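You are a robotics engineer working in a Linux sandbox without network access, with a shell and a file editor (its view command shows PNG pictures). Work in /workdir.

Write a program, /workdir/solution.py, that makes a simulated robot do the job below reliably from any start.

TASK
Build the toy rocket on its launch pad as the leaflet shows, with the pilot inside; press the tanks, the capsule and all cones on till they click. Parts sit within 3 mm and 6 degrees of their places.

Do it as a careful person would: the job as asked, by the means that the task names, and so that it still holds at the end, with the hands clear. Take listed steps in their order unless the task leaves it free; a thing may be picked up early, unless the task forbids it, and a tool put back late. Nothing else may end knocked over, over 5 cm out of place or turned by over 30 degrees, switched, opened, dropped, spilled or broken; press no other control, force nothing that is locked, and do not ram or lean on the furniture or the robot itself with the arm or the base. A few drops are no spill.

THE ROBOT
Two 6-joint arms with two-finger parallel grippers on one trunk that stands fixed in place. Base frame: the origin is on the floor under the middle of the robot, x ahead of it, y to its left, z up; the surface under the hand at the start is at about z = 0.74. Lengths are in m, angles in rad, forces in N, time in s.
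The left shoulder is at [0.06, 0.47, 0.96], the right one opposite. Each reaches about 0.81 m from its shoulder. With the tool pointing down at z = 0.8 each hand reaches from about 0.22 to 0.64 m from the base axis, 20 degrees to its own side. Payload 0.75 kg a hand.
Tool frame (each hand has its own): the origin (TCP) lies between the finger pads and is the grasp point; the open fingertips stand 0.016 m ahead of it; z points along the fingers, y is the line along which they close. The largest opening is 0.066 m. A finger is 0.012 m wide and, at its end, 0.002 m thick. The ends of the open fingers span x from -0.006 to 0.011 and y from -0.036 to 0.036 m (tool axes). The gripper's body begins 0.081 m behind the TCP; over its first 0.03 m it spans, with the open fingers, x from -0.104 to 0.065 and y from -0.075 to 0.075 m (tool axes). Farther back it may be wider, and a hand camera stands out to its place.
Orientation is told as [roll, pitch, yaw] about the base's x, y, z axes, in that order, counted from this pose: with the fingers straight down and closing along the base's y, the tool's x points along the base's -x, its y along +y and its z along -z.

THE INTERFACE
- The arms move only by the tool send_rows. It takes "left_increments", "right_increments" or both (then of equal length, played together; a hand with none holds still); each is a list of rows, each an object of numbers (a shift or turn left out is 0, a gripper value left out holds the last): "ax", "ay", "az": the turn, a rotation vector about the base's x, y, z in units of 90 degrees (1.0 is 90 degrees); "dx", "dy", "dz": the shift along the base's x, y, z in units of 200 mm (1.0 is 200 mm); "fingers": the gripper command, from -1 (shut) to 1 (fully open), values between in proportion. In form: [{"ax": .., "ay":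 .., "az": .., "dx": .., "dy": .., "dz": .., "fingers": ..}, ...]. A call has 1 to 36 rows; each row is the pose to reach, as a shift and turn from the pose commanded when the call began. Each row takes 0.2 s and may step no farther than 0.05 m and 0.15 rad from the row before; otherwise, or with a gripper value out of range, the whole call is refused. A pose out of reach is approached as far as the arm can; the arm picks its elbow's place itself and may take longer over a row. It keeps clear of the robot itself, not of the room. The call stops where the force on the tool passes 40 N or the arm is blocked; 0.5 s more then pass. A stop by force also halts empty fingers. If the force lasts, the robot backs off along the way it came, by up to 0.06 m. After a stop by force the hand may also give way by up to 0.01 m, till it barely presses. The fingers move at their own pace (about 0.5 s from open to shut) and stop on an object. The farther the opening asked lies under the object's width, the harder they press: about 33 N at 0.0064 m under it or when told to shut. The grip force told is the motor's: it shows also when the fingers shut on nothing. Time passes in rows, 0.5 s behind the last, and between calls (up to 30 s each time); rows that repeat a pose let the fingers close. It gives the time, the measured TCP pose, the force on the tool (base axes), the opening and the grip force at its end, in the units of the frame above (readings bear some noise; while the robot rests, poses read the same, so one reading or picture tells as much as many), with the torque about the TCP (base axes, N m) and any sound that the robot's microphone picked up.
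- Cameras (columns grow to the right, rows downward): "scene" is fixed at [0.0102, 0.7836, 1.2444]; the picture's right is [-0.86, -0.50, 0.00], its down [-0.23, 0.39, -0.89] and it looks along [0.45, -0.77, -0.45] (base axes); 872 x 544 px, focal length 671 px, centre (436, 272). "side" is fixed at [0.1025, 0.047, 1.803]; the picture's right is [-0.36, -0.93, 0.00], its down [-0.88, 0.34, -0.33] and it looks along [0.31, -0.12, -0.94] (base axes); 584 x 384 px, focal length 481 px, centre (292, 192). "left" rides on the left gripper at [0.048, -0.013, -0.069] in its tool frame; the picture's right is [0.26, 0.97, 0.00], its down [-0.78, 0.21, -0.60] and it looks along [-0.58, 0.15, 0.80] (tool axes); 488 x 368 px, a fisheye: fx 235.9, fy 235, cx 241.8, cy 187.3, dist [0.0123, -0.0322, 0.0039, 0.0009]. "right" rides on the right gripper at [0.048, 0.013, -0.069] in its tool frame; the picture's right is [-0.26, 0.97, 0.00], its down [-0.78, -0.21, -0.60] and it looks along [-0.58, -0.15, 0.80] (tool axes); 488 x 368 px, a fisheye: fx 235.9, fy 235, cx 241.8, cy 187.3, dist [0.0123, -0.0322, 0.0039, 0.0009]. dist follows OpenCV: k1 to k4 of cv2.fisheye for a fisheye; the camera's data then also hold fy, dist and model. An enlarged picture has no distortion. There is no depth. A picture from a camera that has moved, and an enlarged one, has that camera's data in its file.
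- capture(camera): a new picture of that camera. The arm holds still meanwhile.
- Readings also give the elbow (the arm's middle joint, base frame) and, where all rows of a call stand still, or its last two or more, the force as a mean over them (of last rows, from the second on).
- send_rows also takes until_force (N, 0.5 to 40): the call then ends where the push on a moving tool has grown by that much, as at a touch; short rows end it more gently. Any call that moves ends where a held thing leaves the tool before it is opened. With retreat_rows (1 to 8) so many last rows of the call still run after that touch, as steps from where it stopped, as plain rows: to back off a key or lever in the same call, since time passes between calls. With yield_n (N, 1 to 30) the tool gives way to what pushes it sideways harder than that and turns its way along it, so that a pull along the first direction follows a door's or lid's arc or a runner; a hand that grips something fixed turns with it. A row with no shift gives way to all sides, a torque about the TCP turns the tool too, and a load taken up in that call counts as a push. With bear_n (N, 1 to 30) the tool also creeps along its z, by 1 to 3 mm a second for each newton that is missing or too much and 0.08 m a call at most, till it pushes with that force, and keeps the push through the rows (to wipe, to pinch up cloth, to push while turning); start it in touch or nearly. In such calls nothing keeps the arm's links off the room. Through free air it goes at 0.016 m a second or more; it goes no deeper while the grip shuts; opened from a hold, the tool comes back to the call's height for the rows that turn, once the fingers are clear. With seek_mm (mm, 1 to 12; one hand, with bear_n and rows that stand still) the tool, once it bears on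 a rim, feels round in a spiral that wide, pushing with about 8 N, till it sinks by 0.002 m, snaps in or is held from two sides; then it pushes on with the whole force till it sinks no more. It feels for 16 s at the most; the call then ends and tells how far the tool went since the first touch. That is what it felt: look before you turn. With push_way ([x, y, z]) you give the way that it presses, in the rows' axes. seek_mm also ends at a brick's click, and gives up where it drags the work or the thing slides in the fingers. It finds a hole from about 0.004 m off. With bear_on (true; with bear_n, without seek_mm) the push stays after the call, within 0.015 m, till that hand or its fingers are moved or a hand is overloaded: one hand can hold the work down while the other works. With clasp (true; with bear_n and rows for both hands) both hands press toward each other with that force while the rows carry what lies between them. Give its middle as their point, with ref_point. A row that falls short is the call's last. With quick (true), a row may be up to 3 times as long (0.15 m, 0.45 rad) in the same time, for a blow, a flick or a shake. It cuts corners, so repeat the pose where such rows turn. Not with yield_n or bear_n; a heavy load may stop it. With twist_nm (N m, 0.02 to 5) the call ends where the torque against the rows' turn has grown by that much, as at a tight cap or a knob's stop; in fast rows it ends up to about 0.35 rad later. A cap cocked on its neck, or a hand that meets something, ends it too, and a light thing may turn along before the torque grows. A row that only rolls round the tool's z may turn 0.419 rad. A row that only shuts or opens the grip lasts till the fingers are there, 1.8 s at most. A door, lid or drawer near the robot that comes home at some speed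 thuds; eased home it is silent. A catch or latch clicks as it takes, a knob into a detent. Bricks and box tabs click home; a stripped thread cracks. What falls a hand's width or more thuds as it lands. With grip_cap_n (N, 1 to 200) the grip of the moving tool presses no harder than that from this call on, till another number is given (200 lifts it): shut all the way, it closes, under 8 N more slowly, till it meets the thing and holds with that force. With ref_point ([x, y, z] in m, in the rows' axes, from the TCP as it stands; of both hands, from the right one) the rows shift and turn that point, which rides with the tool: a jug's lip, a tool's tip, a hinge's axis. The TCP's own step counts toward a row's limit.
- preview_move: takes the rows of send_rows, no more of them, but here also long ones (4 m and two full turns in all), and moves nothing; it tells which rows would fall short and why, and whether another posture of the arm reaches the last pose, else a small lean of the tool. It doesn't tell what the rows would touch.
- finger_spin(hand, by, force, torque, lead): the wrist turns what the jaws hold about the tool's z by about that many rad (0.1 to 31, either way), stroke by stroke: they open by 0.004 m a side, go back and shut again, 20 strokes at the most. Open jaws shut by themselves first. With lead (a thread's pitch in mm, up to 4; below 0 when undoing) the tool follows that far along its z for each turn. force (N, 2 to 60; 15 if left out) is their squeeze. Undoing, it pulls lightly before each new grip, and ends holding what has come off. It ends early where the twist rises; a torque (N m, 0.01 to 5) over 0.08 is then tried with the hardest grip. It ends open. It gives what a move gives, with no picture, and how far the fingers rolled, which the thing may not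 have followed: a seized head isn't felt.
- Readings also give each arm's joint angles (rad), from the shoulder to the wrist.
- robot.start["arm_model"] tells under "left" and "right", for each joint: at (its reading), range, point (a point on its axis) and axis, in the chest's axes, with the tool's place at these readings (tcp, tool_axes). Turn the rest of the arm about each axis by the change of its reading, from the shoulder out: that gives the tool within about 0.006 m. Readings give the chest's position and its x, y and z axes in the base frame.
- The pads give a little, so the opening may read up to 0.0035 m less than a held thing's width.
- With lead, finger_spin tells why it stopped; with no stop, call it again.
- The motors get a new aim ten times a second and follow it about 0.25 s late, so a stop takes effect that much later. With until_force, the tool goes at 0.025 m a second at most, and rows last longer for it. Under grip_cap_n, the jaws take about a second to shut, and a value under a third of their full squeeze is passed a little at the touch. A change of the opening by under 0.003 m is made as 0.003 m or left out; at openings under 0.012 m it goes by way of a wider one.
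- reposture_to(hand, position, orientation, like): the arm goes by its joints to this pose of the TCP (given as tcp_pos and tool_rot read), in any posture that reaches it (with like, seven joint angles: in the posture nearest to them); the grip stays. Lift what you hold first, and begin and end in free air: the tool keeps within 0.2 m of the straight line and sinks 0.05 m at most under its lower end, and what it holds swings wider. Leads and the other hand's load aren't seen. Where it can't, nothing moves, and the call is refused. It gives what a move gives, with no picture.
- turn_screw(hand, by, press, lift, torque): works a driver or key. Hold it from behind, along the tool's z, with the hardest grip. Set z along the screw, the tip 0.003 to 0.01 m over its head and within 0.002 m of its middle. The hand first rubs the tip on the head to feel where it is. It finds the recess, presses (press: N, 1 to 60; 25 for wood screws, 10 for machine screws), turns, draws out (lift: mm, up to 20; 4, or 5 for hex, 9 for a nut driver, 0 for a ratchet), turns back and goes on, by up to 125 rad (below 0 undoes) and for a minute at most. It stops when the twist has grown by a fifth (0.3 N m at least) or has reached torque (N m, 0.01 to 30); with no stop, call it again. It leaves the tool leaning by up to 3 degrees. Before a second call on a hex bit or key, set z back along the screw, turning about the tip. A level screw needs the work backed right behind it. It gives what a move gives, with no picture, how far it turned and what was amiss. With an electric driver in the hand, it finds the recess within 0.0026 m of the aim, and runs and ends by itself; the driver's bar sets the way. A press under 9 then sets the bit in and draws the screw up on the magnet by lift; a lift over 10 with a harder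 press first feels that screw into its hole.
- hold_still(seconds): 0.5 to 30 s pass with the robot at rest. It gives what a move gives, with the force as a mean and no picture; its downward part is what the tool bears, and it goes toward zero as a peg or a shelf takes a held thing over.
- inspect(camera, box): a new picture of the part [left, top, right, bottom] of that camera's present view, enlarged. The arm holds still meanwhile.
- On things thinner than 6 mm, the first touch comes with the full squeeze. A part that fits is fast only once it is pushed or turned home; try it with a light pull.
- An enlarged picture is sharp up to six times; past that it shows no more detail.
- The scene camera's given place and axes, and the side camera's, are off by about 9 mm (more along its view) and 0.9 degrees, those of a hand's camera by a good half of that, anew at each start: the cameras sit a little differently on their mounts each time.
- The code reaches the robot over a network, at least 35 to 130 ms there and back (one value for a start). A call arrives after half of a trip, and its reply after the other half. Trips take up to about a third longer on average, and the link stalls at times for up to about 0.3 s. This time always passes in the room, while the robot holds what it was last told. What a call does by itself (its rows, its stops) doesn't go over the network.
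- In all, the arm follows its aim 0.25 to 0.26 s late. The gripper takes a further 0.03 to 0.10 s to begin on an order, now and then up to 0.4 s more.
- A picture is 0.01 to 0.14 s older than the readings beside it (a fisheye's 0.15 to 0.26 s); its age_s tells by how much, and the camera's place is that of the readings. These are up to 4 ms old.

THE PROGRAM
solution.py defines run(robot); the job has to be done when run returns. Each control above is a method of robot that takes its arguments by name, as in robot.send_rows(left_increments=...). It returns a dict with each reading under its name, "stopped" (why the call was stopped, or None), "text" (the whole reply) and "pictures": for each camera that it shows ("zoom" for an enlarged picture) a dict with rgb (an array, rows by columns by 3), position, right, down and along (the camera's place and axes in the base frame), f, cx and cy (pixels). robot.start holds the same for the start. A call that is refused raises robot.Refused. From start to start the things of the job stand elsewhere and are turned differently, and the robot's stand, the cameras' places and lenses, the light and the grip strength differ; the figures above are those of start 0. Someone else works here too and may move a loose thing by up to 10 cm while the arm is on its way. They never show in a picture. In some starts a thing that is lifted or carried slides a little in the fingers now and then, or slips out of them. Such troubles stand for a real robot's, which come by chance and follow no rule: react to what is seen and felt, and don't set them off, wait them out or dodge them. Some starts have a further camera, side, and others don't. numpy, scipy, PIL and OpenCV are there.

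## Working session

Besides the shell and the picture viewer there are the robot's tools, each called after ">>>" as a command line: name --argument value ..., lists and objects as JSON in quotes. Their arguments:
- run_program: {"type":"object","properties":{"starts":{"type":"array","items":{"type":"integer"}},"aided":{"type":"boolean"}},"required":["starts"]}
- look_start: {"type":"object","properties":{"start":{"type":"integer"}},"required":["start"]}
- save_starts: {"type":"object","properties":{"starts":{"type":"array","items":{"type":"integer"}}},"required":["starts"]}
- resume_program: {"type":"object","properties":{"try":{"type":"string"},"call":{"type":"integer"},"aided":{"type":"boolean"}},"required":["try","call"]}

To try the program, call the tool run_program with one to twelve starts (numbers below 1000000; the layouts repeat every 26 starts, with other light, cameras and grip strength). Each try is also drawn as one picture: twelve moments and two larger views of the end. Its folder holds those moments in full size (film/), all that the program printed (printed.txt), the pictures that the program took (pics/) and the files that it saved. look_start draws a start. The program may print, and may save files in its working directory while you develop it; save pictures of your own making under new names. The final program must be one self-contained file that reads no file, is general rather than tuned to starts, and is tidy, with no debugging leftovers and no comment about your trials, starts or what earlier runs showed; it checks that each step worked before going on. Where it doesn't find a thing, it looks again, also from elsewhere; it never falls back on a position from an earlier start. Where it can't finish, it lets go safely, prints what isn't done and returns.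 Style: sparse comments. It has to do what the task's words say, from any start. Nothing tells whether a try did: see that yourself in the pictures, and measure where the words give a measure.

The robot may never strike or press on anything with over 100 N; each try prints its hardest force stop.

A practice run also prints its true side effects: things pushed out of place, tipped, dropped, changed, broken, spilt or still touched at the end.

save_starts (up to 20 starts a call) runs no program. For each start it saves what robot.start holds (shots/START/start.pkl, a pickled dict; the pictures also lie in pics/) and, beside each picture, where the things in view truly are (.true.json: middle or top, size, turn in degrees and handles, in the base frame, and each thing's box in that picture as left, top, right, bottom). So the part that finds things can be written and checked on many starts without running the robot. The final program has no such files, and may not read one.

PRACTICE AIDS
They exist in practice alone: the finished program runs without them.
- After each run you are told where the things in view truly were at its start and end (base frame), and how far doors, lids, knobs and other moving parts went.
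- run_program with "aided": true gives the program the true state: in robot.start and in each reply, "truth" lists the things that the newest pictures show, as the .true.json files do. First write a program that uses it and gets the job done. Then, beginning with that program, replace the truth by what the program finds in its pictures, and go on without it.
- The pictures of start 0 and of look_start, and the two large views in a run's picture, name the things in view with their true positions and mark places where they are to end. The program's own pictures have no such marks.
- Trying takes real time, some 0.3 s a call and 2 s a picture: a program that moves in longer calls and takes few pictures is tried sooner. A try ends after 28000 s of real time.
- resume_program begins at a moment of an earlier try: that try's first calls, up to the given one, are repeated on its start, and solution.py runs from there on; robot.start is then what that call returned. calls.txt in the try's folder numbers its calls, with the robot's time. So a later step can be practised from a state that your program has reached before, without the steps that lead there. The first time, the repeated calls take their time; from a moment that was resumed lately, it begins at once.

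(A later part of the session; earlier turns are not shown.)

```bash
cd /workdir; cat src/a_geom.py src/b_shapes.py src/c_models.py
```

```text
import cv2
import numpy as np
from scipy.optimize import least_squares
from scipy.spatial import ConvexHull
from scipy.spatial.transform import Rotation

MM = 0.001
UP = np.array([0.0, 0.0, 1.0])
DEG = np.pi / 180


def rot(v):
    return cv2.Rodrigues(np.asarray(v, float).reshape(3, 1))[0]


def rvec(R):
    return Rotation.from_matrix(R).as_rotvec()


def pose(R=None, p=(0, 0, 0)):
    T = np.eye(4)
    if R is not None:
        T[:3, :3] = R
    T[:3, 3] = p
    return T


def upright(p, yaw=0.0):
    return pose(rot([0, 0, yaw]), p)


def inv(T):
    return pose(T[:3, :3].T, -T[:3, :3].T @ T[:3, 3])


def apply(T, P):
    return np.asarray(P, float) @ T[:3, :3].T + T[:3, 3]


def shifted(T, d):
    return pose(T[:3, :3], T[:3, 3] + d)


def nudged(T, x):
    """T moved by x[:3] and turned by x[3:] about its own origin, in the outer frame's axes."""
    return pose(rot(x[3:]) @ T[:3, :3], T[:3, 3] + x[:3])


def gap(A, B):
    """The nudge that takes B to A."""
    return np.r_[A[:3, 3] - B[:3, 3], rvec(A[:3, :3] @ B[:3, :3].T)]


def norm(v):
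    return float(np.linalg.norm(v))


def unit(v):
    v = np.asarray(v, float)
    return v / (np.linalg.norm(v, axis=-1, keepdims=True) + 1e-12)


def ortho(M):
    u, _, v = np.linalg.svd(M)
    return u @ v


def wrap(a, period=2 * np.pi):
    return (a + period / 2) % period - period / 2


def heading(v):
    return float(np.arctan2(v[1], v[0]))


def level(a):
    return np.array([np.cos(a), np.sin(a), 0.0])


def swing(a, b):
    """The least turn that takes direction a to direction b."""
    c = np.cross(a, b)
    return rot(unit(c) * np.arctan2(norm(c), np.dot(a, b)))


def lean(T):
    return float(np.arccos(np.clip(T[2, 2], -1, 1)))


def cross_matrix(v):
    return np.array([[0, -v[2], v[1]], [v[2], 0, -v[0]], [-v[1], v[0], 0]])


# ---------------------------------------------------------------- solids (given in mm)

NOTHING, YELLOW, ORANGE, RED, BLUE, GREEN, WHITE, GREY, BLACK, WOOD, FINGER = range(11)


def along_lines(A, B, step):
    """Evenly spaced points on the lines from A to B, with their directions."""
    if not len(A):
        return np.zeros((0, 3)), np.zeros((0, 3))
    n = np.maximum(1, np.round(np.linalg.norm(B - A, axis=1) / step)).astype(int)
    i = np.repeat(np.arange(len(A)), n)
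    s = (np.arange(n.sum()) - np.repeat(np.cumsum(n) - n, n) + 0.5) / n[i]
    return A[i] + (B - A)[i] * s[:, None], unit(B - A)[i]


class Lathe:
    """A turned solid. Each (r, z, colour) starts a band; the outline runs up the outside."""

    def __init__(self, outline, at=(0, 0)):
        self.at = np.array([at[0], at[1], 0]) * MM
        rz = np.array([p[:2] for p in outline], float) * MM
        self.a, self.b = rz[:-1], rz[1:]
        self.colour = np.array([p[2] for p in outline[:-1]])
        d = unit(self.b - self.a)
        self.normal = np.c_[d[:, 1], -d[:, 0]]
        sharp = ((d[:-1] * d[1:]).sum(1) < np.cos(24 * DEG)) | (self.colour[:-1] != self.colour[1:])
        rims = np.r_[True, sharp, True] & (rz[:, 0] > 0.3 * MM)
        self.rims = rz[rims]
        self.corners = np.array([[r * np.cos(a), r * np.sin(a), z] for r, z in rz
                                 for a in np.arange(12) * np.pi / 6]) + self.at

    def cast(self, eye, rays):
        o = eye - self.at
        (r0, z0), (r1, z1) = self.a.T, self.b.T
        dx, dy, dz = rays.T[:, :, None]
        flat = np.abs(z1 - z0) < 1e-7
        k = (r1 - r0) / np.where(flat, 1, z1 - z0)
        ro = r0 + k * (o[2] - z0)
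        A = dx * dx + dy * dy - (k * dz) ** 2
        B = o[0] * dx + o[1] * dy - ro * k * dz
        C = o[0] ** 2 + o[1] ** 2 - ro ** 2
        with np.errstate(all="ignore"):
            t = (-B - np.sign(z1 - z0) * np.sqrt(B * B - A * C)) / A
            z = o[2] + t * dz
            good = (z - z0) * (z - z1) <= 0
            t = np.where(flat, (z0 - o[2]) / dz, t)
            r = np.hypot(o[0] + t * dx, o[1] + t * dy)
            good = np.where(flat, (r - r0) * (r - r1) <= 0, good) & (t > 0)
        t = np.where(good, t, np.inf)
        return t.min(1), self.colour[t.argmin(1)]

    def edges(self, eye, step):
        o = eye - self.at
        P, D = [], []
        for r, z in self.rims:
            n = max(8, int(round(2 * np.pi * r / step)))
            a = (np.arange(n) + 0.5) * 2 * np.pi / n
            P.append(np.c_[r * np.cos(a), r * np.sin(a), np.full(n, z)])
            D.append(np.c_[-np.sin(a), np.cos(a), np.zeros(n)])
        nr, nz = self.normal.T
        with np.errstate(all="ignore"):
            c = (nr * self.a[:, 0] + nz * (self.a[:, 1] - o[2])) / (nr * np.hypot(o[0], o[1]))
        grazed = (nr > 0.05) & (np.abs(c) < 1)
        for side in (-1, 1):
            a = heading(o) + side * np.arccos(c[grazed])
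            A, B = (np.c_[e[grazed, 0] * np.cos(a), e[grazed, 0] * np.sin(a), e[grazed, 1]]
                    for e in (self.a, self.b))
            p, d = along_lines(A, B, step)
            P.append(p)
            D.append(d)
        return np.vstack(P) + self.at, np.vstack(D)


class Hull:
    """A convex solid."""

    def __init__(self, points, colour):
        self.corners = np.array(points, float) * MM
        self.colour = colour
        hull = ConvexHull(self.corners)
        eq = hull.equations
        self.planes = eq[np.unique(eq.round(6) + 0.0, axis=0, return_index=True)[1]]
        lines = sorted((tuple(sorted(np.delete(hull.simplices[i], k))), i, j)
                       for i, near in enumerate(hull.neighbors) for k, j in enumerate(near)
                       if i < j and eq[i, :3] @ eq[j, :3] < 0.9999)
        self.lines = np.array([l[0] for l in lines])
        self.faces = eq[[l[1:] for l in lines], :]

    def cast(self, eye, rays):
        rate = rays @ self.planes[:, :3].T
        with np.errstate(all="ignore"):
            t = -(self.planes[:, :3] @ eye + self.planes[:, 3]) / rate
        near = np.where(rate < 0, t, -np.inf).max(1)
        far = np.where(rate >= 0, t, np.inf).min(1)
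        return np.where((near < far) & (far > 0), np.maximum(near, 1e-4), np.inf), np.full(len(rays), self.colour)

    def edges(self, eye, step):
        front = self.faces[..., :3] @ eye + self.faces[..., 3] > 0
        sharp = (self.faces[:, 0, :3] * self.faces[:, 1, :3]).sum(1) < np.cos(24 * DEG)
        lines = self.lines[(front[:, 0] != front[:, 1]) | (front[:, 0] & sharp)]
        return along_lines(self.corners[lines[:, 0]], self.corners[lines[:, 1]], step)


class Plate:
    """Closed outlines (outer and holes) drawn out from z0 to z1."""

    def __init__(self, loops, z0, z1, colour):
        loops = [np.array(l, float) * MM for l in loops]
        self.a = np.vstack(loops)
        self.b = np.vstack([np.roll(l, -1, 0) for l in loops])
        self.before = np.vstack([np.roll(l, 1, 0) for l in loops])
        self.z = np.array([z0, z1]) * MM
        self.colour = colour
        self.corners = np.vstack([np.c_[self.a, np.full(len(self.a), z)] for z in self.z])

    def cast(self, eye, rays):
        e, w = self.b - self.a, self.a - eye[:2]
        dx, dy, dz = rays.T[:, :, None]
        with np.errstate(all="ignore"):
            det = dx * e[:, 1] - dy * e[:, 0]
            t = (w[:, 0] * e[:, 1] - w[:, 1] * e[:, 0]) / det
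            s = (w[:, 0] * dy - w[:, 1] * dx) / det
            crossed = (s >= 0) & (s < 1)
            z = eye[2] + t * dz
            wall = np.where(crossed & (t > 0) & (z >= self.z[0]) & (z <= self.z[1]), t, np.inf).min(1)
            cap = (self.z[int(eye[2] > self.z.mean())] - eye[2]) / dz
        inside = ((crossed & (t > cap)).sum(1) % 2 == 1) & (cap[:, 0] > 0)
        return np.minimum(wall, np.where(inside, cap[:, 0], np.inf)), np.full(len(rays), self.colour)

    def edges(self, eye, step):
        u, v, w = unit(self.a - self.before), unit(self.b - self.a), self.a - eye[:2]
        grazed = (u[:, 0] * w[:, 1] - u[:, 1] * w[:, 0]) * (v[:, 0] * w[:, 1] - v[:, 1] * w[:, 0]) < 0
        posts = self.a[grazed | ((u * v).sum(1) < np.cos(35 * DEG))]

        def at(P, z):
            return np.c_[P, np.full(len(P), z)]

        z0, z1 = self.z
        return along_lines(np.vstack([at(self.a, z0), at(self.a, z1), at(posts, z0)]),
                           np.vstack([at(self.b, z0), at(self.b, z1), at(posts, z1)]), step)


class Shape:
    def __init__(self, *solids):
        self.solids = solids
        self.balls = []
        for s in solids:
            middle = (s.corners.min(0) + s.corners.max(0)) / 2
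            self.balls.append((middle, 1.05 * np.linalg.norm(s.corners - middle, axis=1).max()))
        corners = np.vstack([s.corners for s in solids])
        self.corners = corners[ConvexHull(corners).vertices]
        self.middle = (corners.min(0) + corners.max(0)) / 2
        self.radius = np.linalg.norm(corners - self.middle, axis=1).max()

    def cast(self, eye, rays):
        """Distance and colour of the first hit along each unit ray."""
        depth, colour = np.full(len(rays), np.inf), np.zeros(len(rays), int)
        for solid, (middle, radius) in zip(self.solids, self.balls):
            to = middle - eye
            i = np.flatnonzero(to @ to - (rays @ to) ** 2 < radius ** 2)
            if len(i):
                t, c = solid.cast(eye, rays[i])
                nearer = t < depth[i]
                depth[i[nearer]], colour[i[nearer]] = t[nearer], c[nearer]
        return depth, colour

    def edges(self, eye, step):
        P, D = zip(*(s.edges(eye, step) for s in self.solids))
        return np.vstack(P), np.vstack(D)



# ---------------------------------------------------------------- the kit and the gripper

def stud(r, z0, z1, colour, bevel=1.5):
    return [(r, z0, colour), (r, z1 - bevel, colour), (r - bevel, z1, colour), (0, z1, colour)]


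def square(half, z):
    return [(x * half, y * half, z) for x in (-1, 1) for y in (-1, 1)]


def arc(r, a0, a1, n, x=0.0):
    return [(x + r * np.cos(a), r * np.sin(a)) for a in np.linspace(a0, a1, n)]


def ogive(r, top, tip):
    curve = [(tip + (r - tip) * (1 - 0.48 * s - 0.52 * s ** 3.1), 10 + (top - 10) * s, RED)
             for s in np.linspace(0, 1, 8)]
    return Shape(Lathe([(0, 0, RED), (r, 0, RED), *curve, (0, top, RED)]))


def slotted_drum():
    a = np.arcsin(2.35 / 26)
    slot = [(21.4, -2.35), (21.4, -4.7), (16.5, -4.7), (16.5, 4.7), (21.4, 4.7), (21.4, 2.35)]
    quarter = np.array(slot + arc(26, a, np.pi / 2 - a, 9))
    return np.vstack([quarter @ rot([0, 0, (k + 0.5) * np.pi / 2])[:2, :2].T for k in range(4)])


def yoke_outline():
    half = arc(13, -np.pi / 2, np.pi / 2, 11, 41) + arc(26, np.pi / 6, 5 * np.pi / 6, 14)
    holes = [arc(r, 0, 2 * np.pi, n, x)[:-1] for r, n, x in ((11.5, 21, 0), (6.6, 15, -41), (6.6, 15, 41))]
    return [half + [(-x, -y) for x, y in half], *holes]


def slab(outline, half, colour):
    return Hull([(x, y, z) for x, z in outline for y in (-half, half)], colour)


SHAPES = {
    "pad": Shape(Hull([(x, y, z) for x, y in arc(80, np.pi / 6, 11 * np.pi / 6, 6) for z in (6, 16)], YELLOW),
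                 Lathe([(11, 16, GREY), (11, 36, GREY), (0, 36, GREY)]),
                 Hull(square(8, 36) + square(8, 54) + square(6.5, 57), GREY),
                 *[Lathe(stud(5, 16, 30, GREY), (x, 0)) for x in (-41, 41)]),
    "bell": Shape(Lathe([(12.5, 0, BLACK), (22, 0, BLACK), (17, 11, BLACK), (17, 20, BLACK), (12.5, 20, BLACK),
                         (12.5, 0, BLACK)])),
    "tail": Shape(Plate([slotted_drum()], 0, 44, WHITE), Lathe(stud(11, 44, 54, WHITE))),
    "fin": Shape(slab([(0, 20.5), (0, 61.5), (3.8, 61.5), (3.8, 20.5)], 4.1, RED),
                 slab([(3.3, 20.5), (3.3, 61.5), (9.4, 61.5), (9.4, 20.5)], 2, RED),
                 slab([(9.39, 61.5), (43, 15), (43, 0), (23, 0), (9.39, 20.5)], 2, RED)),
    "fuel": Shape(Lathe([(0, 0, ORANGE), (26, 0, ORANGE), (26, 40, ORANGE), *stud(11, 40, 56, ORANGE)])),
    "booster": Shape(Lathe([(0, 0, WHITE), (13, 0, WHITE), (13, 10, BLACK), (13, 16, WHITE), (13, 84, RED),
                            (13, 96, WHITE), (13, 104, WHITE), *stud(6, 104, 119, WHITE)])),
    "yoke": Shape(Plate(yoke_outline(), 0, 6, BLACK)),
    "cone": ogive(13, 30.5, 1.4),
    "oxygen": Shape(Lathe([(0, 0, WHITE), (26, 0, WHITE), (26, 12, BLUE), (26, 20, WHITE), (26, 32, WHITE),
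                           *stud(11, 32, 42, WHITE)])),
    "adapter": Shape(Lathe([(0, 0, BLACK), (26, 0, BLACK), (26, 11, BLACK), (19, 20, BLACK),
                            *stud(11, 20, 30, BLACK)])),
    "capsule": Shape(Lathe([(0, 0, BLUE), (19, 0, BLUE), (19, 15, WHITE), (19, 21, BLUE), (19, 26, BLUE),
                            (12, 26, BLUE), (12, 34, BLUE), (11, 35, BLUE), (9, 35, BLUE), (9, 13, BLUE),
                            (0, 13, BLUE)])),
    "pilot": Shape(Lathe([(0, 0, GREEN), (7.4, 0, GREEN), (7.4, 17, GREEN), (4, 21, GREEN), (7.4, 24, YELLOW),
                          (7.4, 28, GREEN), (3.9, 32, GREEN), (0, 32, GREEN)])),
    "nose": ogive(19, 43, 1.7),
}


def fingers(width):
    """The two fingers in the tool's frame at this opening."""
    solids = []
    for side in (-1, 1):
        def solid(outline):
            return Hull([(x, side * (width / MM / 2 + y), z) for x, z in outline
                         for y in (-0.33 + 0.094 * (16 - z), min(0.18 + 0.428 * (16 - z), 25))], FINGER)

        solids += [solid([(-2, 16), (8.8, 16), (20.6, -42), (23.5, -56), (-26.2, -56), (-21.5, -42)]),
                   solid([(20, -40), (27, -45), (27, -51), (8, -58)]),
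                   solid([(-12.6, -56.5), (23.8, -56.5), (23.8, -81), (-12.6, -81)])]
    return Shape(*solids)
```

```bash
cd /workdir; cat src/d_vision.py src/e_arm.py
```

```text
# ---------------------------------------------------------------- pictures and model fitting

def ramp(x, lo, hi):
    return np.clip((x - lo) / (hi - lo), 0, 1)


def colour_maps(rgb):
    """For each colour of the kit, how well each pixel agrees with it (0 to 1)."""
    top, low = rgb.max(2), rgb.min(2)
    sat = (top - low) / (top + 10)
    hue = cv2.cvtColor(rgb, cv2.COLOR_RGB2HSV)[..., 0]

    def tint(middle, half, soft, least):
        return ramp(np.abs(wrap(hue - middle, 360)), half + soft, half) * ramp(sat, least - 0.15, least)

    pale = ramp(sat, 0.42, 0.25)
    black = np.maximum(ramp(top, 45, 25), ramp(top, 130, 60) * pale)
    return np.stack([np.ones_like(top), tint(50, 9, 6, 0.35), tint(18, 8, 6, 0.62), tint(0, 10, 7, 0.5),
                     tint(225, 20, 15, 0.42), tint(135, 30, 15, 0.42), pale * ramp(top, 35, 70),
                     pale * ramp(top, 235, 200), black, tint(30, 8, 7, 0.35) * ramp(sat, 0.85, 0.7), black], 2)


class View:
    """A picture with its lens. Poses handed to it are in the camera's frame."""

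    def __init__(self, picture, gain=1.0):
        self.picture = picture
        self.rgb = cv2.GaussianBlur(picture["rgb"].astype(np.float32), (0, 0), 0.7) * np.float32(gain)
        self.size = np.array(self.rgb.shape[1::-1])
        self.f = np.array([picture["f"], picture.get("fy", picture["f"])])
        self.centre = np.array([picture["cx"], picture["cy"]]) - 0.5
        self.dist = picture.get("dist")
        self.colours = colour_maps(self.rgb).astype(np.float32)
        self.told = pose(ortho(np.array([picture[k] for k in ("right", "down", "along")]).T), picture["position"])

    def bend(self, t):
        return t * np.polyval(np.r_[self.dist[::-1], 1], t * t)

    def project(self, P):
        if self.dist is None:
            return P[:, :2] / np.maximum(P[:, 2:], 1e-4) * self.f + self.centre
        r = np.hypot(P[:, 0], P[:, 1]) + 1e-12
        return P[:, :2] * (self.bend(np.minimum(np.arctan2(r, P[:, 2]), 1.6)) / r)[:, None] * self.f + self.centre

    def rays(self, uv):
        xy = (np.asarray(uv, float) - self.centre) / self.f
        if self.dist is None:
            return unit(np.c_[xy, np.ones(len(xy))])
        r = np.linalg.norm(xy, axis=1) + 1e-12
        table = np.linspace(0, 1.6, 400)
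        t = np.interp(r, self.bend(table), table)
        return np.c_[xy * (np.sin(t) / r)[:, None], np.cos(t)]

    def inside(self, uv, margin=0):
        good = ((uv >= margin) & (uv <= self.size - 1 - margin)).all(-1)
        if self.dist is not None:
            good &= np.linalg.norm(uv - self.centre, axis=-1) < 1.02 * self.f[0] - margin
        return good

    def sample(self, uv):
        uv = uv.astype(np.float32)
        return cv2.remap(self.rgb, uv[..., 0], uv[..., 1], cv2.INTER_LINEAR, borderMode=cv2.BORDER_REPLICATE)

    def agrees(self, uv, colour):
        u, v = np.moveaxis(np.clip(np.round(uv), 0, self.size - 1).astype(int), -1, 0)
        return self.colours[v, u, colour]


def cast(bodies, rays):
    """Distance, colour and number of the first of the (shape, pose) bodies on each ray."""
    depth, colour, which = np.full(len(rays), np.inf), np.zeros(len(rays), int), np.full(len(rays), -1)
    for k, (shape, T) in enumerate(bodies):
        t, c = shape.cast(-T[:3, 3] @ T[:3, :3], rays @ T[:3, :3])
        nearer = t < depth
        depth[nearer], colour[nearer], which[nearer] = t[nearer], c[nearer], k
    return depth, colour, which


class Outline:
    """The edge points of a body that a view should show, with the colours on their two sides."""

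    def __init__(self, view, shape, T, others=(), pixels=7.0):
        self.view = view
        middle = apply(T, shape.middle)
        near = view.project(np.array([middle, middle + norm(middle) * 0.01 * unit(np.cross(middle, [0, 1, 0.1]))]))
        self.scale = max(norm(near[1] - near[0]), 0.5) / (norm(middle) * 0.01)
        self.step = max(pixels / self.scale, shape.radius / 70)
        P, D = shape.edges(-T[:3, 3] @ T[:3, :3], self.step)
        X = apply(T, P)
        uv = view.project(X)
        tangent = view.project(X + 1e-5 * D @ T[:3, :3].T) - uv
        i = np.flatnonzero(view.inside(uv, 4) & (X[:, 2] > 0.005)
                           & (np.linalg.norm(tangent, axis=1) > 0.25e-5 * self.scale))
        normal = unit(tangent[i])[:, ::-1] * [1, -1]
        rays = view.rays(np.vstack([uv[i] + s * normal for s in (-0.3, 0.3, -2.5, 2.5)]))
        depth, colour, which = (a.reshape(4, -1) for a in cast([(shape, T), *others], rays))
        behind = depth[:2] - np.linalg.norm(X[i], axis=1)
        slack = 0.25 * MM + 1.2 / self.scale
        seen = behind.max(0) > -slack
        self.rim = (which[0] == 0) != (which[1] == 0)
        seen &= ~((colour[2:] == FINGER).any(0) & (colour[2:] == BLACK).any(0))
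        self.index = i[seen]
        self.points, self.uv, self.normal = P[self.index], uv[self.index], normal[seen]
        self.sides, self.rim = colour[2:, seen], self.rim[seen]
        self.strong = (self.sides[0] != self.sides[1])
        self.weight = np.where(self.strong, 1.0, 0.4)

    def scan(self, reach):
        """For each point and each whole offset along its normal: edge strength and likeness."""
        view = self.view
        s = np.arange(-reach - 3, reach + 4)
        uv = self.uv[:, None] + s[None, :, None] * self.normal[:, None]
        across = 1.5 * (self.normal[:, ::-1] * [1, -1])[:, None]
        rgb = (view.sample(uv - across) + view.sample(uv) + view.sample(uv + across)) / 3
        slope = np.linalg.norm(rgb[:, 2:] - rgb[:, :-2], axis=2)
        contrast = (slope / (rgb[:, 1:-1].mean(2) + 40))[:, 2:-2]
        fits = view.agrees(uv[:, :-6], self.sides[0][:, None]) * view.agrees(uv[:, 6:], self.sides[1][:, None])
        likeness = contrast ** 2 / (contrast ** 2 + 0.12 ** 2) * (0.1 + 0.9 * fits) * view.inside(uv[:, 3:-3], 1)
        return slope[:, 1:-1], likeness

    def candidates(self, reach):
        """The sub-pixel offsets of the edges near each point, with their likeness."""
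        slope, likeness = self.scan(reach)
        a, b, c = slope[:, :-2], slope[:, 1:-1], slope[:, 2:]
        peak = (b > a) & (b >= c)
        offset = np.arange(-reach, reach + 1) + np.where(peak, 0.5 * (a - c) / np.minimum(a - 2 * b + c, -1e-6), 0)
        return offset, likeness * peak * (b / (b.max(1, keepdims=True) + 1e-6)) ** 0.3

    def offsets(self, T):
        """How far the points have moved along their normals at pose T, and the rates of that."""
        X = apply(T, self.points)
        uv = self.view.project(X)
        rate = np.stack([((self.view.project(X + 1e-6 * e) - uv) * self.normal).sum(1) for e in np.eye(3)], 1) * 1e6
        return ((uv - self.uv) * self.normal).sum(1), np.c_[rate, np.cross(X - T[:3, 3], rate)]


def blend(offset, likeness, moved, sigma):
    """The likely edge offset from each point and how much to trust it."""
    d = offset - moved[:, None]
    w = likeness * np.exp(-0.5 * (d / sigma) ** 2)
    total = w.sum(1)
    return (w * d).sum(1) / (total + 1e-9), total / (total + 0.15)


def spread(T, shift, tilt, spin, axis=None):
    """The stiffness of a belief in pose T: its uncertainty in place, across its axis and about it."""
    axis = T[:3, 2] if axis is None else axis
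    K = np.zeros((6, 6))
    K[:3, :3] = np.eye(3) / shift ** 2
    K[3:, 3:] = np.eye(3) / tilt ** 2 + np.outer(axis, axis) * (spin ** -2 - tilt ** -2)
    return K


class Fit:
    """A body's pose refined against its edges in views (view, frame to camera, other bodies)."""

    def __init__(self, shape, T, views, belief, stiffness, reaches=(16, 8, 4, 3)):
        self.info = stiffness
        for reach in reaches:
            sets = []
            for view, C, others in views:
                line = Outline(view, shape, C @ T, [(s, C @ P) for s, P in others], 7.0 if reach > 4 else 5.0)
                if len(line.points) >= 5:
                    sets.append((line, C, *line.candidates(reach)))
            for sigma in np.geomspace(reach * 0.5, max(0.7, reach * 0.15), 5):
                H, g = stiffness.copy(), stiffness @ gap(belief, T)
                for line, C, offset, likeness in sets:
                    moved, J = line.offsets(C @ T)
                    J = np.c_[J[:, :3] @ C[:3, :3], J[:, 3:] @ C[:3, :3]]
                    error, trust = blend(offset, likeness, moved, sigma)
                    w = trust * line.weight / (1.5 * sigma) ** 2
                    H += J.T @ (J * w[:, None])
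                    g += J.T @ (w * error)
                T = nudged(T, np.linalg.solve(H, g))
                self.info = H
        self.T, self.lines = T, [s[0] for s in sets]
        self.count = sum(line.weight.sum() for line in self.lines)
        self.score = sum(line.weight @ blend(offset, likeness, line.offsets(C @ T)[0], 1.0)[1]
                         for line, C, offset, likeness in sets) / max(self.count, 10)


def best_shifts(view, shape, T, others, reach, count=1):
    """The turns of the line of sight, within reach (rad), at which a body best fits the picture."""
    line = Outline(view, shape, T, others)
    if line.strong.sum() < 8:
        return []
    middle = apply(T, shape.middle)
    pixels = reach * norm(middle) * line.scale
    size = shape.radius * line.scale
    cell = max(1.0, min(size / 25, 6.0), pixels / 45)
    small = cv2.resize(view.rgb, None, fx=1 / cell, fy=1 / cell, interpolation=cv2.INTER_AREA)
    tints = np.dstack([cv2.resize(view.colours[..., k], small.shape[1::-1], interpolation=cv2.INTER_AREA)
                       for k in range(view.colours.shape[2])])
    n = int(np.ceil(pixels / cell))
    m = n + 5
    small = np.pad(small, ((m, m), (m, m), (0, 0)), "edge")
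    tints = np.pad(tints, ((m, m), (m, m), (0, 0)), constant_values=0.5)
    total = np.zeros((2 * n + 1, 2 * n + 1), np.float32)
    chosen = np.flatnonzero(line.strong)
    for i in chosen[::len(chosen) // 150 + 1]:
        ends = np.round((line.uv[i] + 0.5) / cell - 0.5 + np.outer([-1.6, 1.6], line.normal[i])).astype(int) + m
        a, b = (np.s_[v - n:v + n + 1, u - n:u + n + 1] for u, v in ends)
        contrast = np.linalg.norm(small[a] - small[b], axis=2) / ((small[a] + small[b]).mean(2) / 2 + 40)
        fits = tints[a][..., line.sides[0, i]] * tints[b][..., line.sides[1, i]]
        total += contrast / (contrast + 0.25) * (0.1 + 0.9 * fits)
    y, x = np.mgrid[-n:n + 1, -n:n + 1]
    total = cv2.GaussianBlur(total, (0, 0), 0.8) * (1 - 0.15 * (x * x + y * y) / n ** 2)
    found = []
    for _ in range(count):
        v, u = np.unravel_index(total.argmax(), total.shape)
        uv = view.project(middle[None]) + cell * np.array([u - n, v - n])
        found.append(swing(unit(middle), view.rays(uv)[0]))
        total[np.hypot(x + n - u, y + n - v) < max(3, 0.2 * size / cell)] = 0
    return found



# ---------------------------------------------------------------- the arms

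TABLE = 0.74
OPEN = 0.066
FLAW_SIZE = np.r_[[0.04] * 6, [0.006] * 3, [0.007] * 3, [0.01] * 7]
FINGERTIP = np.array([0.003, 0.0, 0.012])
USUAL_FLAWS = np.r_[np.zeros(12), 0.0, 0.02, 0.01, -0.015, -0.008, 0.0, 0.005]


class Trouble(Exception):
    """A step did not go as planned and may be tried again."""


def about_z(a):
    c, s = np.cos(a), np.sin(a)
    return np.array([[c, -s, 0], [s, c, 0], [0, 0, 1]])


def about_y(a):
    c, s = np.cos(a), np.sin(a)
    return np.array([[c, 0, s], [0, 1, 0], [-s, 0, c]])


def pointing(p, tilt, yaw):
    """The tool at p, its fingers swung out from straight down by tilt, toward yaw."""
    return pose(about_z(yaw) @ about_y(np.pi - tilt), p)


class Chain:
    """The nominal kinematics of an arm: shoulder, elbow and a spherical wrist."""

    def __init__(self, start, side):
        model = start["arm_model"][side]
        point = np.array(model["point"])
        self.shoulder = point[1] + np.round(start["chest position"], 2)
        upper = point[3] - point[1]
        self.upper, self.fore, self.hand = norm(upper), norm(point[5] - point[3]), norm(model["tcp"] - point[5])
        self.crook = np.arctan2(upper @ np.cross(model["axis"][1], UP), upper[2]) - model["at"][1]
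        self.limits = np.delete(model["range"], 2, 0)
        self.stretch = 0.98 * (self.upper + self.fore)

    def forward(self, q):
        base = about_z(q[0])
        fore = base @ about_y(q[1] + q[2])
        R = fore @ about_z(q[3]) @ about_y(q[4]) @ about_z(q[5])
        elbow = self.shoulder + self.upper * (base @ about_y(q[1] + self.crook))[:, 2]
        return pose(R, elbow + self.fore * fore[:, 2] + self.hand * R[:, 2])

    def inverse(self, T):
        """The joints for pose T; a wrist out of reach is drawn in toward the shoulder."""
        w = T[:3, 3] - self.hand * T[:3, 2] - self.shoulder
        out = min(np.hypot(w[0], w[1]), np.sqrt(max(self.stretch ** 2 - w[2] ** 2, 0.01)))
        d, pitch = np.hypot(out, w[2]), np.arctan2(out, w[2])
        a, b = (np.arccos(np.clip((u * u + d * d - v * v) / (2 * u * d), -1, 1))
                for u, v in ((self.upper, self.fore), (self.fore, self.upper)))
        M = (about_z(heading(w)) @ about_y(pitch + b)).T @ T[:3, :3]
        return np.array([heading(w), pitch - a - self.crook, a + b + self.crook, np.arctan2(M[1, 2], M[0, 2]),
                         np.arccos(np.clip(M[2, 2], -1, 1)), np.arctan2(M[2, 1], -M[2, 0])])

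    def axes(self, q):
        """The joints' axes and a point on each."""
        base = about_z(q[0])
        fore = base @ about_y(q[1] + q[2])
        roll = fore @ about_z(q[3])
        elbow = self.shoulder + self.upper * (base @ about_y(q[1] + self.crook))[:, 2]
        wrist = elbow + self.fore * fore[:, 2]
        return (np.array([UP, base[:, 1], base[:, 1], fore[:, 2], roll[:, 1], (roll @ about_y(q[4]))[:, 2]]),
                np.array([self.shoulder, self.shoulder, elbow, wrist, wrist, wrist]))

    def bent(self, q, flaws):
        """How far the true joints lie from their readings: offsets and sag under gravity."""
        axes = self.axes(q)[0]
        x, y, _ = axes[5]
        hand = axes @ [-y, x, 0]
        upper, fore, k = np.sin(q[1] + self.crook), np.sin(q[1] + q[2]), flaws[12:]
        return flaws[:6] + [0, k[0] * upper + k[1] * fore + k[2] * hand[1], k[3] * fore + k[4] * hand[2],
                            k[5] * hand[3], k[6] * hand[4], 0]


class Arm:
    """One arm with its camera. Poses are true ones, as far as the calibration (flaws, tip) knows."""

    def __init__(self, robot, side):
        self.robot, self.side, self.sign = robot, side, 1 if side == "left" else -1
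        self.chain = Chain(robot.start, side)
        self.flaws, self.tip, self.gain = USUAL_FLAWS.copy(), np.zeros(3), 1.0
        self.read(robot.start)
        self.aim, self.lag = self.q, np.array([-0.0055, -0.007, -0.004, -0.003, -0.002, -0.006])
        self.lens = View(robot.start["pictures"][side])
        self.mount = inv(self.chain.forward(self.q)) @ self.lens.told
        self.seen_tip = apply(inv(self.mount), FINGERTIP)

    def read(self, reply):
        R = Rotation.from_euler("xyz", reply[self.side + "_tool_rot"]).as_matrix() @ about_y(np.pi)
        self.q = self.chain.inverse(pose(R, reply[self.side + "_tcp_pos"]))
        self.width = reply[self.side + "_width"]
        self.force = np.array(reply[self.side + "_ft_force"])
        self.reply = reply

    def tool(self, q=None):
        q = self.q if q is None else q
        return self.chain.forward(q + self.chain.bent(q, self.flaws)) @ pose(None, self.tip)

    def camera(self, q, flaws=None):
        flaws = self.flaws if flaws is None else flaws
        return self.chain.forward(q + self.chain.bent(q, flaws)) @ nudged(self.mount, flaws[6:12])

    def tip_offset(self, flaws):
        return apply(nudged(self.mount, flaws[6:12]), self.seen_tip) - FINGERTIP

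    def joints(self, T):
        true = self.chain.inverse(T @ pose(None, -self.tip))
        return true - self.chain.bent(true - self.chain.bent(true, self.flaws), self.flaws)

    def play(self, qs, width=None, **options):
        """Commands these joint readings one after the other, in as many rows as it takes."""
        steps = [self.aim]
        for q in qs:
            last = steps[-1]
            d = gap(self.chain.forward(q), self.chain.forward(last))
            n = int(max(norm(d[:3]) / 0.04, norm(d[3:]) / 0.13, np.abs(q - last).max() / 0.2)) + 1
            steps += [last + (q - last) * (i + 1) / n for i in range(n)]
        for first in range(1, len(steps), 36):
            origin, part = self.chain.forward(self.aim), steps[first:first + 36]
            moves = [gap(self.chain.forward(q), origin) / np.repeat([0.2, np.pi / 2], 3) for q in part]
            rows = [dict(zip(("dx", "dy", "dz", "ax", "ay", "az"), map(float, m))) for m in moves]
            if width is not None:
                rows[0]["fingers"] = float(np.clip(2 * width / OPEN - 1, -1, 1))
            self.read(self.robot.send_rows(**{self.side + "_increments": rows}, **options))
            self.aim = part[-1]
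            if self.reply["stopped"]:
                self.aim = self.q
                raise Trouble(f"the {self.side} arm stopped: {self.reply['stopped']}")

    def reset(self, q):
        """Goes to q by an absolute command, so that the commanded pose is known again."""
        T = self.chain.forward(q)
        angles = Rotation.from_matrix(T[:3, :3] @ about_y(np.pi)).as_euler("xyz")
        self.read(self.robot.reposture_to(hand=self.side, position=T[:3, 3].tolist(), orientation=angles.tolist()))
        self.aim = q

    def route(self, poses):
        """Joints along straight lines through these poses; the wrist turns as its joints would."""
        qs = [self.aim]
        for T in poses:
            a, b = qs[-1], self.joints(T)
            p = self.tool(a)[:3, 3]
            d = gap(self.tool(b), self.tool(a))
            n = int(max(norm(d[:3]) / 0.033, norm(d[3:]) / 0.11, np.abs(b - a).max() / 0.11)) + 1
            for s in np.arange(1, n) / n:
                between = a + s * (b - a)
                q = self.joints(pose(self.tool(between)[:3, :3], p + s * d[:3]))
                qs.append(q if np.abs(q - between).max() < 0.6 else between)
            qs.append(b)
        return qs[1:]

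    def move(self, *poses, width=None):
        qs = self.route(poses)
        self.play(qs + qs[-1:], width)

    def grip(self, width):
        self.play([self.aim], width)

    def run_up(self, q, side=1):
        """A posture above q from which every joint comes down to q against its friction."""
        raised = q + [0.014 * side, -0.042, -0.03, 0, 0, 0]
        wrist = self.chain.axes(raised)[1][5]
        R = self.chain.forward(q)[:3, :3]
        d = self.chain.inverse(pose(R, wrist + self.chain.hand * R[:, 2]))[3:] - q[3:]
        down = self.chain.inverse(shifted(self.chain.forward(q), -0.01 * UP))[3:] - q[3:]
        way = np.where(np.abs(down) > 0.002, -np.sign(down), np.where(d < 0, -1, 1))
        return np.r_[raised[:3], q[3:] + way * np.maximum(way * d, 0.018)]

    def settle(self, T, via=(), side=1, width=None):
        """Comes down to T in the way that repeats best, allowing for the lag seen last time."""
        q = self.joints(T)
        up = self.run_up(q, side) - q
        aim = q + self.lag * np.r_[side, 1, 1, np.sign(up[3:])]
        lead = self.route([*via, self.tool(aim + up)]) if via else [aim + up]
        self.play(lead + [aim + s * up for s in (1, 0.65, 0.35, 0.12, 0, 0)], width)
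        self.lag += 0.3 * np.clip((aim - self.q) * np.r_[side, 1, 1, np.sign(up[3:])] - self.lag, -0.006, 0.006)

    def look(self, points=None, margin=10):
        """A picture, enlarged on these points if any are given. It carries the camera's pose."""
        picture = None
        if points is not None:
            uv = self.lens.project(apply(inv(self.camera(self.q)), points))
            low, high = np.maximum(uv.min(0) - margin, 0), np.minimum(uv.max(0) + margin, self.lens.size)
            if (high - low).min() > 16 and (high - low).max() < 400:
                box = [int(v) for v in (*low, *high)]
                picture = self.robot.inspect(camera=self.side, box=box)["pictures"]["zoom"]
        view = View(picture or self.robot.capture(camera=self.side)["pictures"][self.side], self.gain)
        view.q = self.chain.inverse(view.told @ inv(self.mount))
        view.arm, view.width = self, self.width
        return self.placed(view)

    def placed(self, view):
        view.pose = self.camera(view.q)
        view.C = inv(view.pose)
        view.hand = (fingers(view.width), self.tool(view.q))
        return view


class Landmark:
    """The pad at one resting place, with the fits of it that the arms' cameras gave."""

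    def __init__(self, T):
        self.T = upright([T[0, 3], T[1, 3], TABLE], heading(T[:3, 0]))
        self.sightings = []

    def add(self, view, found):
        R = np.kron(np.eye(2), view.C[:3, :3])
        doubt = 4 * np.linalg.inv(R @ found.info @ R.T) + np.diag(np.repeat([0.4 * MM, 0.2 * DEG], 3) ** 2)
        self.sightings.append((view.arm, view.q, view.C @ found.T, np.linalg.cholesky(np.linalg.inv(doubt)).T))

    def misses(self):
        return [norm(gap(arm.camera(q) @ seen, self.T)[:3]) for arm, q, seen, _ in self.sightings]


def calibrate(arms, marks):
    """Fits the arms' flaws and the landmarks' places to all sightings."""
    n = len(USUAL_FLAWS) * len(arms)

    def unpack(x):
        return dict(zip(arms, x[:n].reshape(len(arms), -1))), [upright([a, b, x[n]], c) for a, b, c in
                                                               x[n + 1:].reshape(-1, 3)]

    def misfit(x):
        flaws, places = unpack(x)
        errors = [[(x[n] - TABLE) / (2 * MM)]]
        for arm in arms:
            errors += [(flaws[arm] - USUAL_FLAWS) / FLAW_SIZE, arm.tip_offset(flaws[arm]) / (1.2 * MM)]
        for mark, T in zip(marks, places):
            for arm, q, seen, weight in mark.sightings:
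                e = weight @ gap(inv(arm.camera(q, flaws[arm])) @ T, seen)
                errors.append(e / (1 + e @ e / 40) ** 0.35)
        return np.concatenate(errors)

    x = np.concatenate([arm.flaws for arm in arms] + [[TABLE]] + [[*m.T[:2, 3], heading(m.T[:3, 0])] for m in marks])
    flaws, places = unpack(least_squares(misfit, x, x_scale=0.01, max_nfev=15, ftol=1e-3).x)
    for arm in arms:
        arm.flaws, arm.tip = flaws[arm], arm.tip_offset(flaws[arm])
    for mark, T in zip(marks, places):
        mark.T = T
```

```bash
cd /workdir; cat src/f_search.py solution.py dev/vis.py dev/wrap.py truth.py last.sh
```

```text
# ---------------------------------------------------------------- finding things

def corners(shape, T):
    return apply(T, shape.corners)


def balance(view):
    """The gain that makes the grey table in this view neutral and of a usual brightness."""
    rgb = view.rgb[:view.size[1] // 2].reshape(-1, 3) + 1
    tone = rgb.mean(1)
    rgb = rgb[(tone > 0.6 * np.percentile(tone, 80)) & (np.ptp(rgb, axis=1) < 0.3 * tone) & (tone < 245)]
    return 140 / np.median(rgb, 0) if len(rgb) > 500 else 1.0


def on_plane(view, uv, z):
    """Where the rays of these pixels meet the level z."""
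    rays = view.rays(np.atleast_2d(uv)) @ view.pose[:3, :3].T
    return view.pose[:3, 3] + rays * ((z - view.pose[2, 3]) / np.minimum(rays[:, 2], -0.05))[:, None]


def fit(view, shape, T, stiffness, others=(), reaches=(16, 8, 4, 3), start=None):
    """A body believed at T, fitted to one view; all poses are in the base frame."""
    return Fit(shape, T if start is None else start, [(view, view.C, [view.hand, *others])], T, stiffness, reaches)


def locate(view, shape, T, reach, stiffness, others=(), tries=2):
    """Like fit, for a body that may lie as much as reach (m) off T."""
    seen = view.C @ T
    hidden = [(s, view.C @ P) for s, P in (view.hand, *others)]
    starts = [view.pose @ pose(R) @ seen for R in best_shifts(view, shape, seen, hidden, reach / norm(seen[:3, 3]), tries)]
    fits = [fit(view, shape, pose(T[:3, :3], S[:3, 3]), stiffness, others, start=S) for S in starts]
    return max(fits or [fit(view, shape, T, stiffness, others)], key=lambda f: f.score)


def spot_pad(view):
    """Where the largest yellow patch of a whole picture lies, if it has the pad's size."""
    yellow = cv2.morphologyEx((view.colours[..., YELLOW] > 0.5).astype(np.uint8), cv2.MORPH_OPEN, np.ones((3, 3)))
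    _, labels, stats, _ = cv2.connectedComponentsWithStats(yellow)
    for label in 1 + np.argsort(-stats[1:, cv2.CC_STAT_AREA])[:3]:
        v, u = np.nonzero(labels == label)
        (x, y), r = cv2.minEnclosingCircle(on_plane(view, np.c_[u, v], TABLE + 0.016)[:, :2].astype(np.float32))
        if 0.055 < r < 0.13 and len(u) > 300:
            return upright([x, y, TABLE])
    return None


def turned_pad(view, T, others=()):
    """The pad near T, however it is turned."""
    guesses = [T @ upright((0, 0, 0), k * 15 * DEG) for k in range(12)]
    return max((locate(view, SHAPES["pad"], S, 0.025, spread(S, 0.02, 0.04, 0.15), others, 1) for S in guesses),
               key=lambda f: f.score)


def find_fingers(arm, views):
    """Finds the open fingertips in the camera's frame. Only they stay dark in all the views."""
    view = View({**views[0].picture, "rgb": np.max([v.picture["rgb"] for v in views], 0)}, arm.gain)
    shape, T = fingers(views[0].width), inv(arm.mount)
    sight, fits = unit(apply(T, FINGERTIP)), []
    for depth in np.arange(-15, 16, 5) * MM:
        S = shifted(T, depth * sight)
        for R in best_shifts(view, shape, S, [], 0.2):
            start = shifted(S, (R - np.eye(3)) @ apply(S, FINGERTIP))
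            fits.append(Fit(shape, start, [(view, np.eye(4), [])], T, spread(T, 0.008, 0.007, 0.007), (16, 8, 4, 3)))
    best = max(fits, key=lambda f: f.score)
    if best.score < 0.4:
        raise Trouble(f"the {arm.side} camera does not show its fingers")
    arm.seen_tip = apply(best.T, FINGERTIP)
    arm.flaws[6:9] -= arm.tip_offset(arm.flaws)
    return best.score


def finger_mask(view):
    """The pixels that the hand's own fingers may cover."""
    v, u = np.mgrid[2:view.size[1]:4, 2:view.size[0]:4]
    shape, T = view.hand
    depth = cast([(shape, view.C @ T)], view.rays(np.c_[u.ravel(), v.ravel()]))[0].reshape(u.shape)
    mask = cv2.dilate(np.isfinite(depth).astype(np.uint8), np.ones((3, 3)))
    return cv2.resize(mask, tuple(view.size), interpolation=cv2.INTER_NEAREST) > 0


class Search:
    """Looks for bodies that rest on the table, in whole pictures taken from several sides."""

    STEP, CELL = 0.003, 15

    def __init__(self, views, low, high):
        self.views, self.low = views, np.array(low)
        self.cells = np.ceil((np.array(high) - low) / (self.STEP * self.CELL)).astype(int)
        v, u = np.mgrid[:views[0].size[1], :views[0].size[0]]
        self.clear = [view.inside(np.dstack([u, v]), 3) & ~finger_mask(view) for view in views]

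    def point(self, i, j, z):
        return np.stack(np.broadcast_arrays(self.low[0] + self.STEP * i, self.low[1] + self.STEP * j, z), -1)

    def pixels(self, k, uv):
        u, v = np.moveaxis(np.clip(np.round(uv), 0, self.views[k].size - 1).astype(int), -1, 0)
        return v, u

    def tinted(self, colour, z):
        """For each grid point at height z, the share of the views seeing it that show this colour there."""
        i, j = np.mgrid[:self.cells[0] * self.CELL, :self.cells[1] * self.CELL]
        shown, seen = 0.0, 0.0
        for k, view in enumerate(self.views):
            at = self.pixels(k, view.project(apply(view.C, self.point(i, j, z).reshape(-1, 3))))
            tint = cv2.dilate(view.colours[..., colour] * self.clear[k], np.ones((7, 7)))
            shown, seen = shown + tint[at] * self.clear[k][at], seen + self.clear[k][at]
        return (shown / np.maximum(seen, 1.5)).reshape(i.shape)

    def match(self, k, shape, T, shifts):
        """How well the outline at T, moved by each shift, meets edges of its colours in view k; how much is seen."""
        view = self.views[k]
        line = Outline(view, shape, view.C @ T, (), 4.0)
        i = np.flatnonzero(line.strong)
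        if len(i) < 10:
            return 0.0, 0.0
        i = i[np.linspace(0, len(i) - 1, min(len(i), 48)).astype(int)]
        uv = view.project(apply(view.C, (apply(T, line.points[i]) + shifts[:, None]).reshape(-1, 3)))
        a, b = (self.pixels(k, uv.reshape(len(shifts), -1, 2) + s * line.normal[i]) for s in (-2.0, 2.0))
        contrast = np.linalg.norm(view.rgb[a] - view.rgb[b], axis=2) / ((view.rgb[a] + view.rgb[b]).mean(2) / 2 + 40)
        fits = view.colours[(*a, line.sides[0, i])] * view.colours[(*b, line.sides[1, i])]
        clear = self.clear[k][a] & self.clear[k][b]
        return (contrast / (contrast + 0.2) * fits * clear).mean(1), clear.mean(1)

    def find(self, shape, colour, height, stances, count):
        """The best (score, pose) pairs. Stances are poses about the origin; colour shows at that height."""
        n, found = self.CELL, []
        near = cv2.dilate(self.tinted(colour, TABLE + height), np.ones((7, 7)))
        likely = np.argwhere(near.reshape(self.cells[0], n, self.cells[1], n).max((1, 3)) > 0.5)
        shifts = self.point(*np.mgrid[:n, :n], 0.0).reshape(-1, 3) - self.point(n // 2, n // 2, 0.0)
        for stance in stances:
            score, seen = np.zeros((2, len(self.views), *near.shape), np.float32)
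            for i, j in likely * n:
                T = shifted(stance, self.point(i + n // 2, j + n // 2, TABLE + 0.004))
                for k in range(len(self.views)):
                    for grid, value in zip((score, seen), self.match(k, shape, T, shifts)):
                        grid[k, i:i + n, j:j + n] = np.resize(value, (n, n))
            total = sum(cv2.dilate(s, np.ones((3, 3))) + s for s in score) / (2 * seen.sum(0) + 1)
            for _ in range(count):
                i, j = np.unravel_index(total.argmax(), total.shape)
                found.append((float(total[i, j]), shifted(stance, self.point(i, j, TABLE + 0.005))))
                total[max(i - 6, 0):i + 7, max(j - 6, 0):j + 7] = 0
        return sorted(found, key=lambda f: -f[0])
import sys; sys.path.insert(0,'/workdir/dev')
from vis import *
from wrap import Logged
def run(robot):
    robot=Logged(robot)
    t0=time.time(); arms=[Arm(robot,s) for s in ('left','right')]; allviews=[]; mark=None; pad=None
    def home(a): return pointing([0.3,0.33*a.sign,1.03],10*DEG,0)
    for a in arms: a.reset(a.joints(home(a)))
    for a in arms:
        s=a.sign; views=[]; zooms=[]
        for i in range(5):
            if i==0: T=pointing([0.36,0.14*s,1.02],8*DEG,-10*DEG*s)
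            else:
                x,y,z,t,az=[(-0.10,0.10,0.95,15,-20),(-0.14,0.32,0.99,5,0),(-0.02,0.38,0.98,15,-65),(-0.06,0.22,0.98,10,45)][i-1]
                T=pointing([pad[0,3]+x,pad[1,3]+y*s,z],t*DEG,az*s*DEG)
            a.move(T); v=a.look()
            if i==0: a.gain=balance(v); v=a.look()
            views.append(v); guess=spot_pad(v)
            if guess is None: continue
            if pad is None: pad=guess
            zooms.append((a.look(corners(SHAPES['pad'],guess),15),guess))
        a.move(home(a))
        print(a.side,'fingers',round(find_fingers(a,views),2),a.flaws[6:9]*1000)
        for z,guess in zooms:
            a.placed(z)
            if mark is None: f=turned_pad(z,guess); mark=Landmark(f.T)
            else: f=locate(z,SHAPES['pad'],mark.T,0.045,spread(mark.T,0.02,0.04,0.06))
            print('  pad',round(f.score,2),round(f.count),(gap(f.T,mark.T)*U6).round(1))
            if f.score>0.45 and f.count>120: mark.add(z,f); calibrate(arms,[mark])
        allviews+=views
    for a in arms: print(a.side,(a.flaws[:6]/DEG).round(1),(a.flaws[6:12]*U6).round(1),(a.flaws[12:]/DEG).round(1),(a.tip*1000).round(1))
    print(mark.T[:3,3],heading(mark.T[:3,0])/DEG,(np.array(mark.misses())*1000).round(1),time.time()-t0)
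    for a in arms: a.robot=None; a.lens.colours=None; a.reply=None
    pickle.dump((arms,[(v.picture,v.arm,v.q,v.width) for v in allviews],mark),open('log.pkl','wb'))
import os,pickle,sys,time,glob,json
for _p in sorted(glob.glob('/workdir/src/*.py')): exec(compile(open(_p).read(),_p,'exec'))
np.set_printoptions(precision=4,suppress=True,linewidth=200,legacy='1.25')
def draw(view,bodies,k=2,others=(),gamma=0.7):
    im=cv2.resize(np.clip(255*(view.rgb/255)**gamma,0,255).astype('u1')[...,::-1],None,fx=k,fy=k,interpolation=cv2.INTER_CUBIC).copy()
    for i,(s,T) in enumerate(bodies):
        l=Outline(view,s,T,[b for j,b in enumerate(bodies) if j!=i]+list(others),pixels=5)
        for p,st in zip(l.uv,l.strong):
            cv2.circle(im,tuple(np.round(((p+0.5)*k-0.5)*16).astype(int)),12,(0,255,0) if st else (255,0,255),-1,cv2.LINE_AA,4)
    return im
sys.path.insert(0,'/workdir')
from mont import mont
U6=np.array([1e3]*3+[1/DEG]*3)
class _U(pickle.Unpickler):
    def find_class(s,m,n): return globals()[n] if n in globals() and m in('vis','solution','__main__','program') else super().find_class(m,n)
def unpickle(f): return _U(open(f,'rb')).load()
def review(picture,arm,q,width):
    v=View(picture,arm.gain); v.arm,v.q,v.width=arm,q,width; return arm.placed(v)
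import re,time
class Logged:
    """dev wrapper: counts calls, prints unusual reply text"""
    STD=re.compile(r'^(clock|left_|right_|chest|(left|right) joints allow|stops so far)')
    def __init__(s,robot,n=0): s.r=robot; s.start=robot.start; s.Refused=robot.Refused; s.n=n; s.t=0; s.quiet=False
    def __getattr__(s,k):
        if k.startswith('__') or k=='r': raise AttributeError(k)
        f=getattr(s.r,k)
        def call(**kw):
            t=time.time(); s.n+=1; r=f(**kw); s.t+=time.time()-t
            if k not in('capture','inspect'):
                x=[l for l in r['text'].split('\n') if l.strip() and not s.STD.match(l)]
                if x: print(f'   [{s.n} {k}]',' | '.join(x)[:300])
            return r
        return call
import json,glob,numpy as np
def things(s):
    out=[]
    for f in sorted(glob.glob(f'/workdir/shots/{s}/pics/*.true.json')):
        for t in json.load(open(f))['things']:
            if not any(t['name']==o['name'] and np.allclose(t['centre'],o['centre'],atol=1e-3) for o in out): out.append(t)
    return out
if __name__=='__main__':
    from collections import defaultdict
    D=defaultdict(list)
    for s in range(40):
        for t in things(s): D[t['name']].append((s,t))
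    for n,l in D.items():
        c=np.array([t['centre'] for s,t in l])
        print(n,len(l),l[0][1]['size'],'min',c.min(0),'max',c.max(0),'tilts',sorted(set(t['tilt'] for s,t in l)), set(k for s,t in l for k in t))
        print('   yaw',[int(t['yaw']) for s,t in l][:40])
d=$(ls -d /workdir/runs/* | sort -V | tail -1); echo $d; date; cut -c1-${2:-220} $d/printed.txt | tail -${1:-60}
```

```bash
cd /workdir; ls v | head -80; ls runs; cat mont.py; cat shots/3/pics/000_scene.true.json | head -c 1500
```

```text
a.png
b.png
003_start0
004_start0
005_start0
006_start3
007_start3
008_start3
009_start3
010_start30
010_start5
011_start30
011_start5
012_start11
012_start12
012_start14
012_start19
012_start24
012_start3
012_start30
012_start5
import sys, cv2, numpy as np
def mont(files,cols,out,scale=1.0):
    ims=[cv2.imread(f) if isinstance(f,str) else f for f in files]
    ims=[cv2.resize(i,None,fx=scale,fy=scale,interpolation=cv2.INTER_AREA if scale<1 else cv2.INTER_CUBIC) for i in ims]
    h=max(i.shape[0] for i in ims); w=max(i.shape[1] for i in ims)
    rows=(len(ims)+cols-1)//cols
    M=np.zeros((rows*h,cols*w,3),np.uint8)
    for k,i in enumerate(ims):
        r,c=divmod(k,cols); M[r*h:r*h+i.shape[0],c*w:c*w+i.shape[1]]=i
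    cv2.imwrite(out,M)
if __name__=='__main__':
    mont(sys.argv[4:],int(sys.argv[2]),sys.argv[1],float(sys.argv[3]))
{"time_s": 0.0, "things": [{"name": "launch pad", "centre": [0.394, -0.096, 0.768], "size": [0.139, 0.16, 0.057], "yaw": -73.0, "tilt": 0, "foot_top_z": [0.74, 0.797], "box": [363, 298, 442, 346]}, {"name": "engine bell", "centre": [0.27, 0.284, 0.755], "size": [0.044, 0.044, 0.02], "yaw": 154.0, "tilt": 15, "foot_top_z": [0.738, 0.772], "box": [544, 394, 575, 420]}, {"name": "tail section", "centre": [0.322, 0.217, 0.773], "size": [0.051, 0.051, 0.054], "yaw": -90.0, "tilt": 0, "foot_top_z": [0.746, 0.8], "box": [490, 360, 527, 405]}, {"name": "rocket fin", "centre": [0.334, -0.291, 0.777], "size": [0.043, 0.009, 0.062], "yaw": -107.0, "tilt": 0, "foot_top_z": [0.746, 0.807], "box": [402, 264, 407, 284]}, {"name": "rocket fin", "centre": [0.298, -0.406, 0.777], "size": [0.043, 0.009, 0.062], "yaw": -107.0, "tilt": 0, "foot_top_z": [0.746, 0.807], "box": [404, 248, 408, 267]}, {"name": "rocket fin", "centre": [0.383, -0.307, 0.777], "size": [0.043, 0.009, 0.062], "yaw": -107.0, "tilt": 0, "foot_top_z": [0.746, 0.807], "box": [376, 264, 381, 284]}, {"name": "rocket fin", "centre": [0.347, -0.421, 0.777], "size": [0.043, 0.009, 0.062], "yaw": -107.0, "tilt": 0, "foot_top_z": [0.746, 0.807], "box": [380, 248, 384, 267]}, {"name": "side booster", "centre": [0.517, -0.308, 0.805], "size": [0.026, 0.026, 0.119], "yaw": -107.0, "tilt": 0, "foot_top_z": [0.746, 0.865], "box": [306, 239, 321, 299]}, {"name": "side booster", "centre": [0.457, -0.499, 0.805], "size": [0.026, 0.026, 0.11
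```

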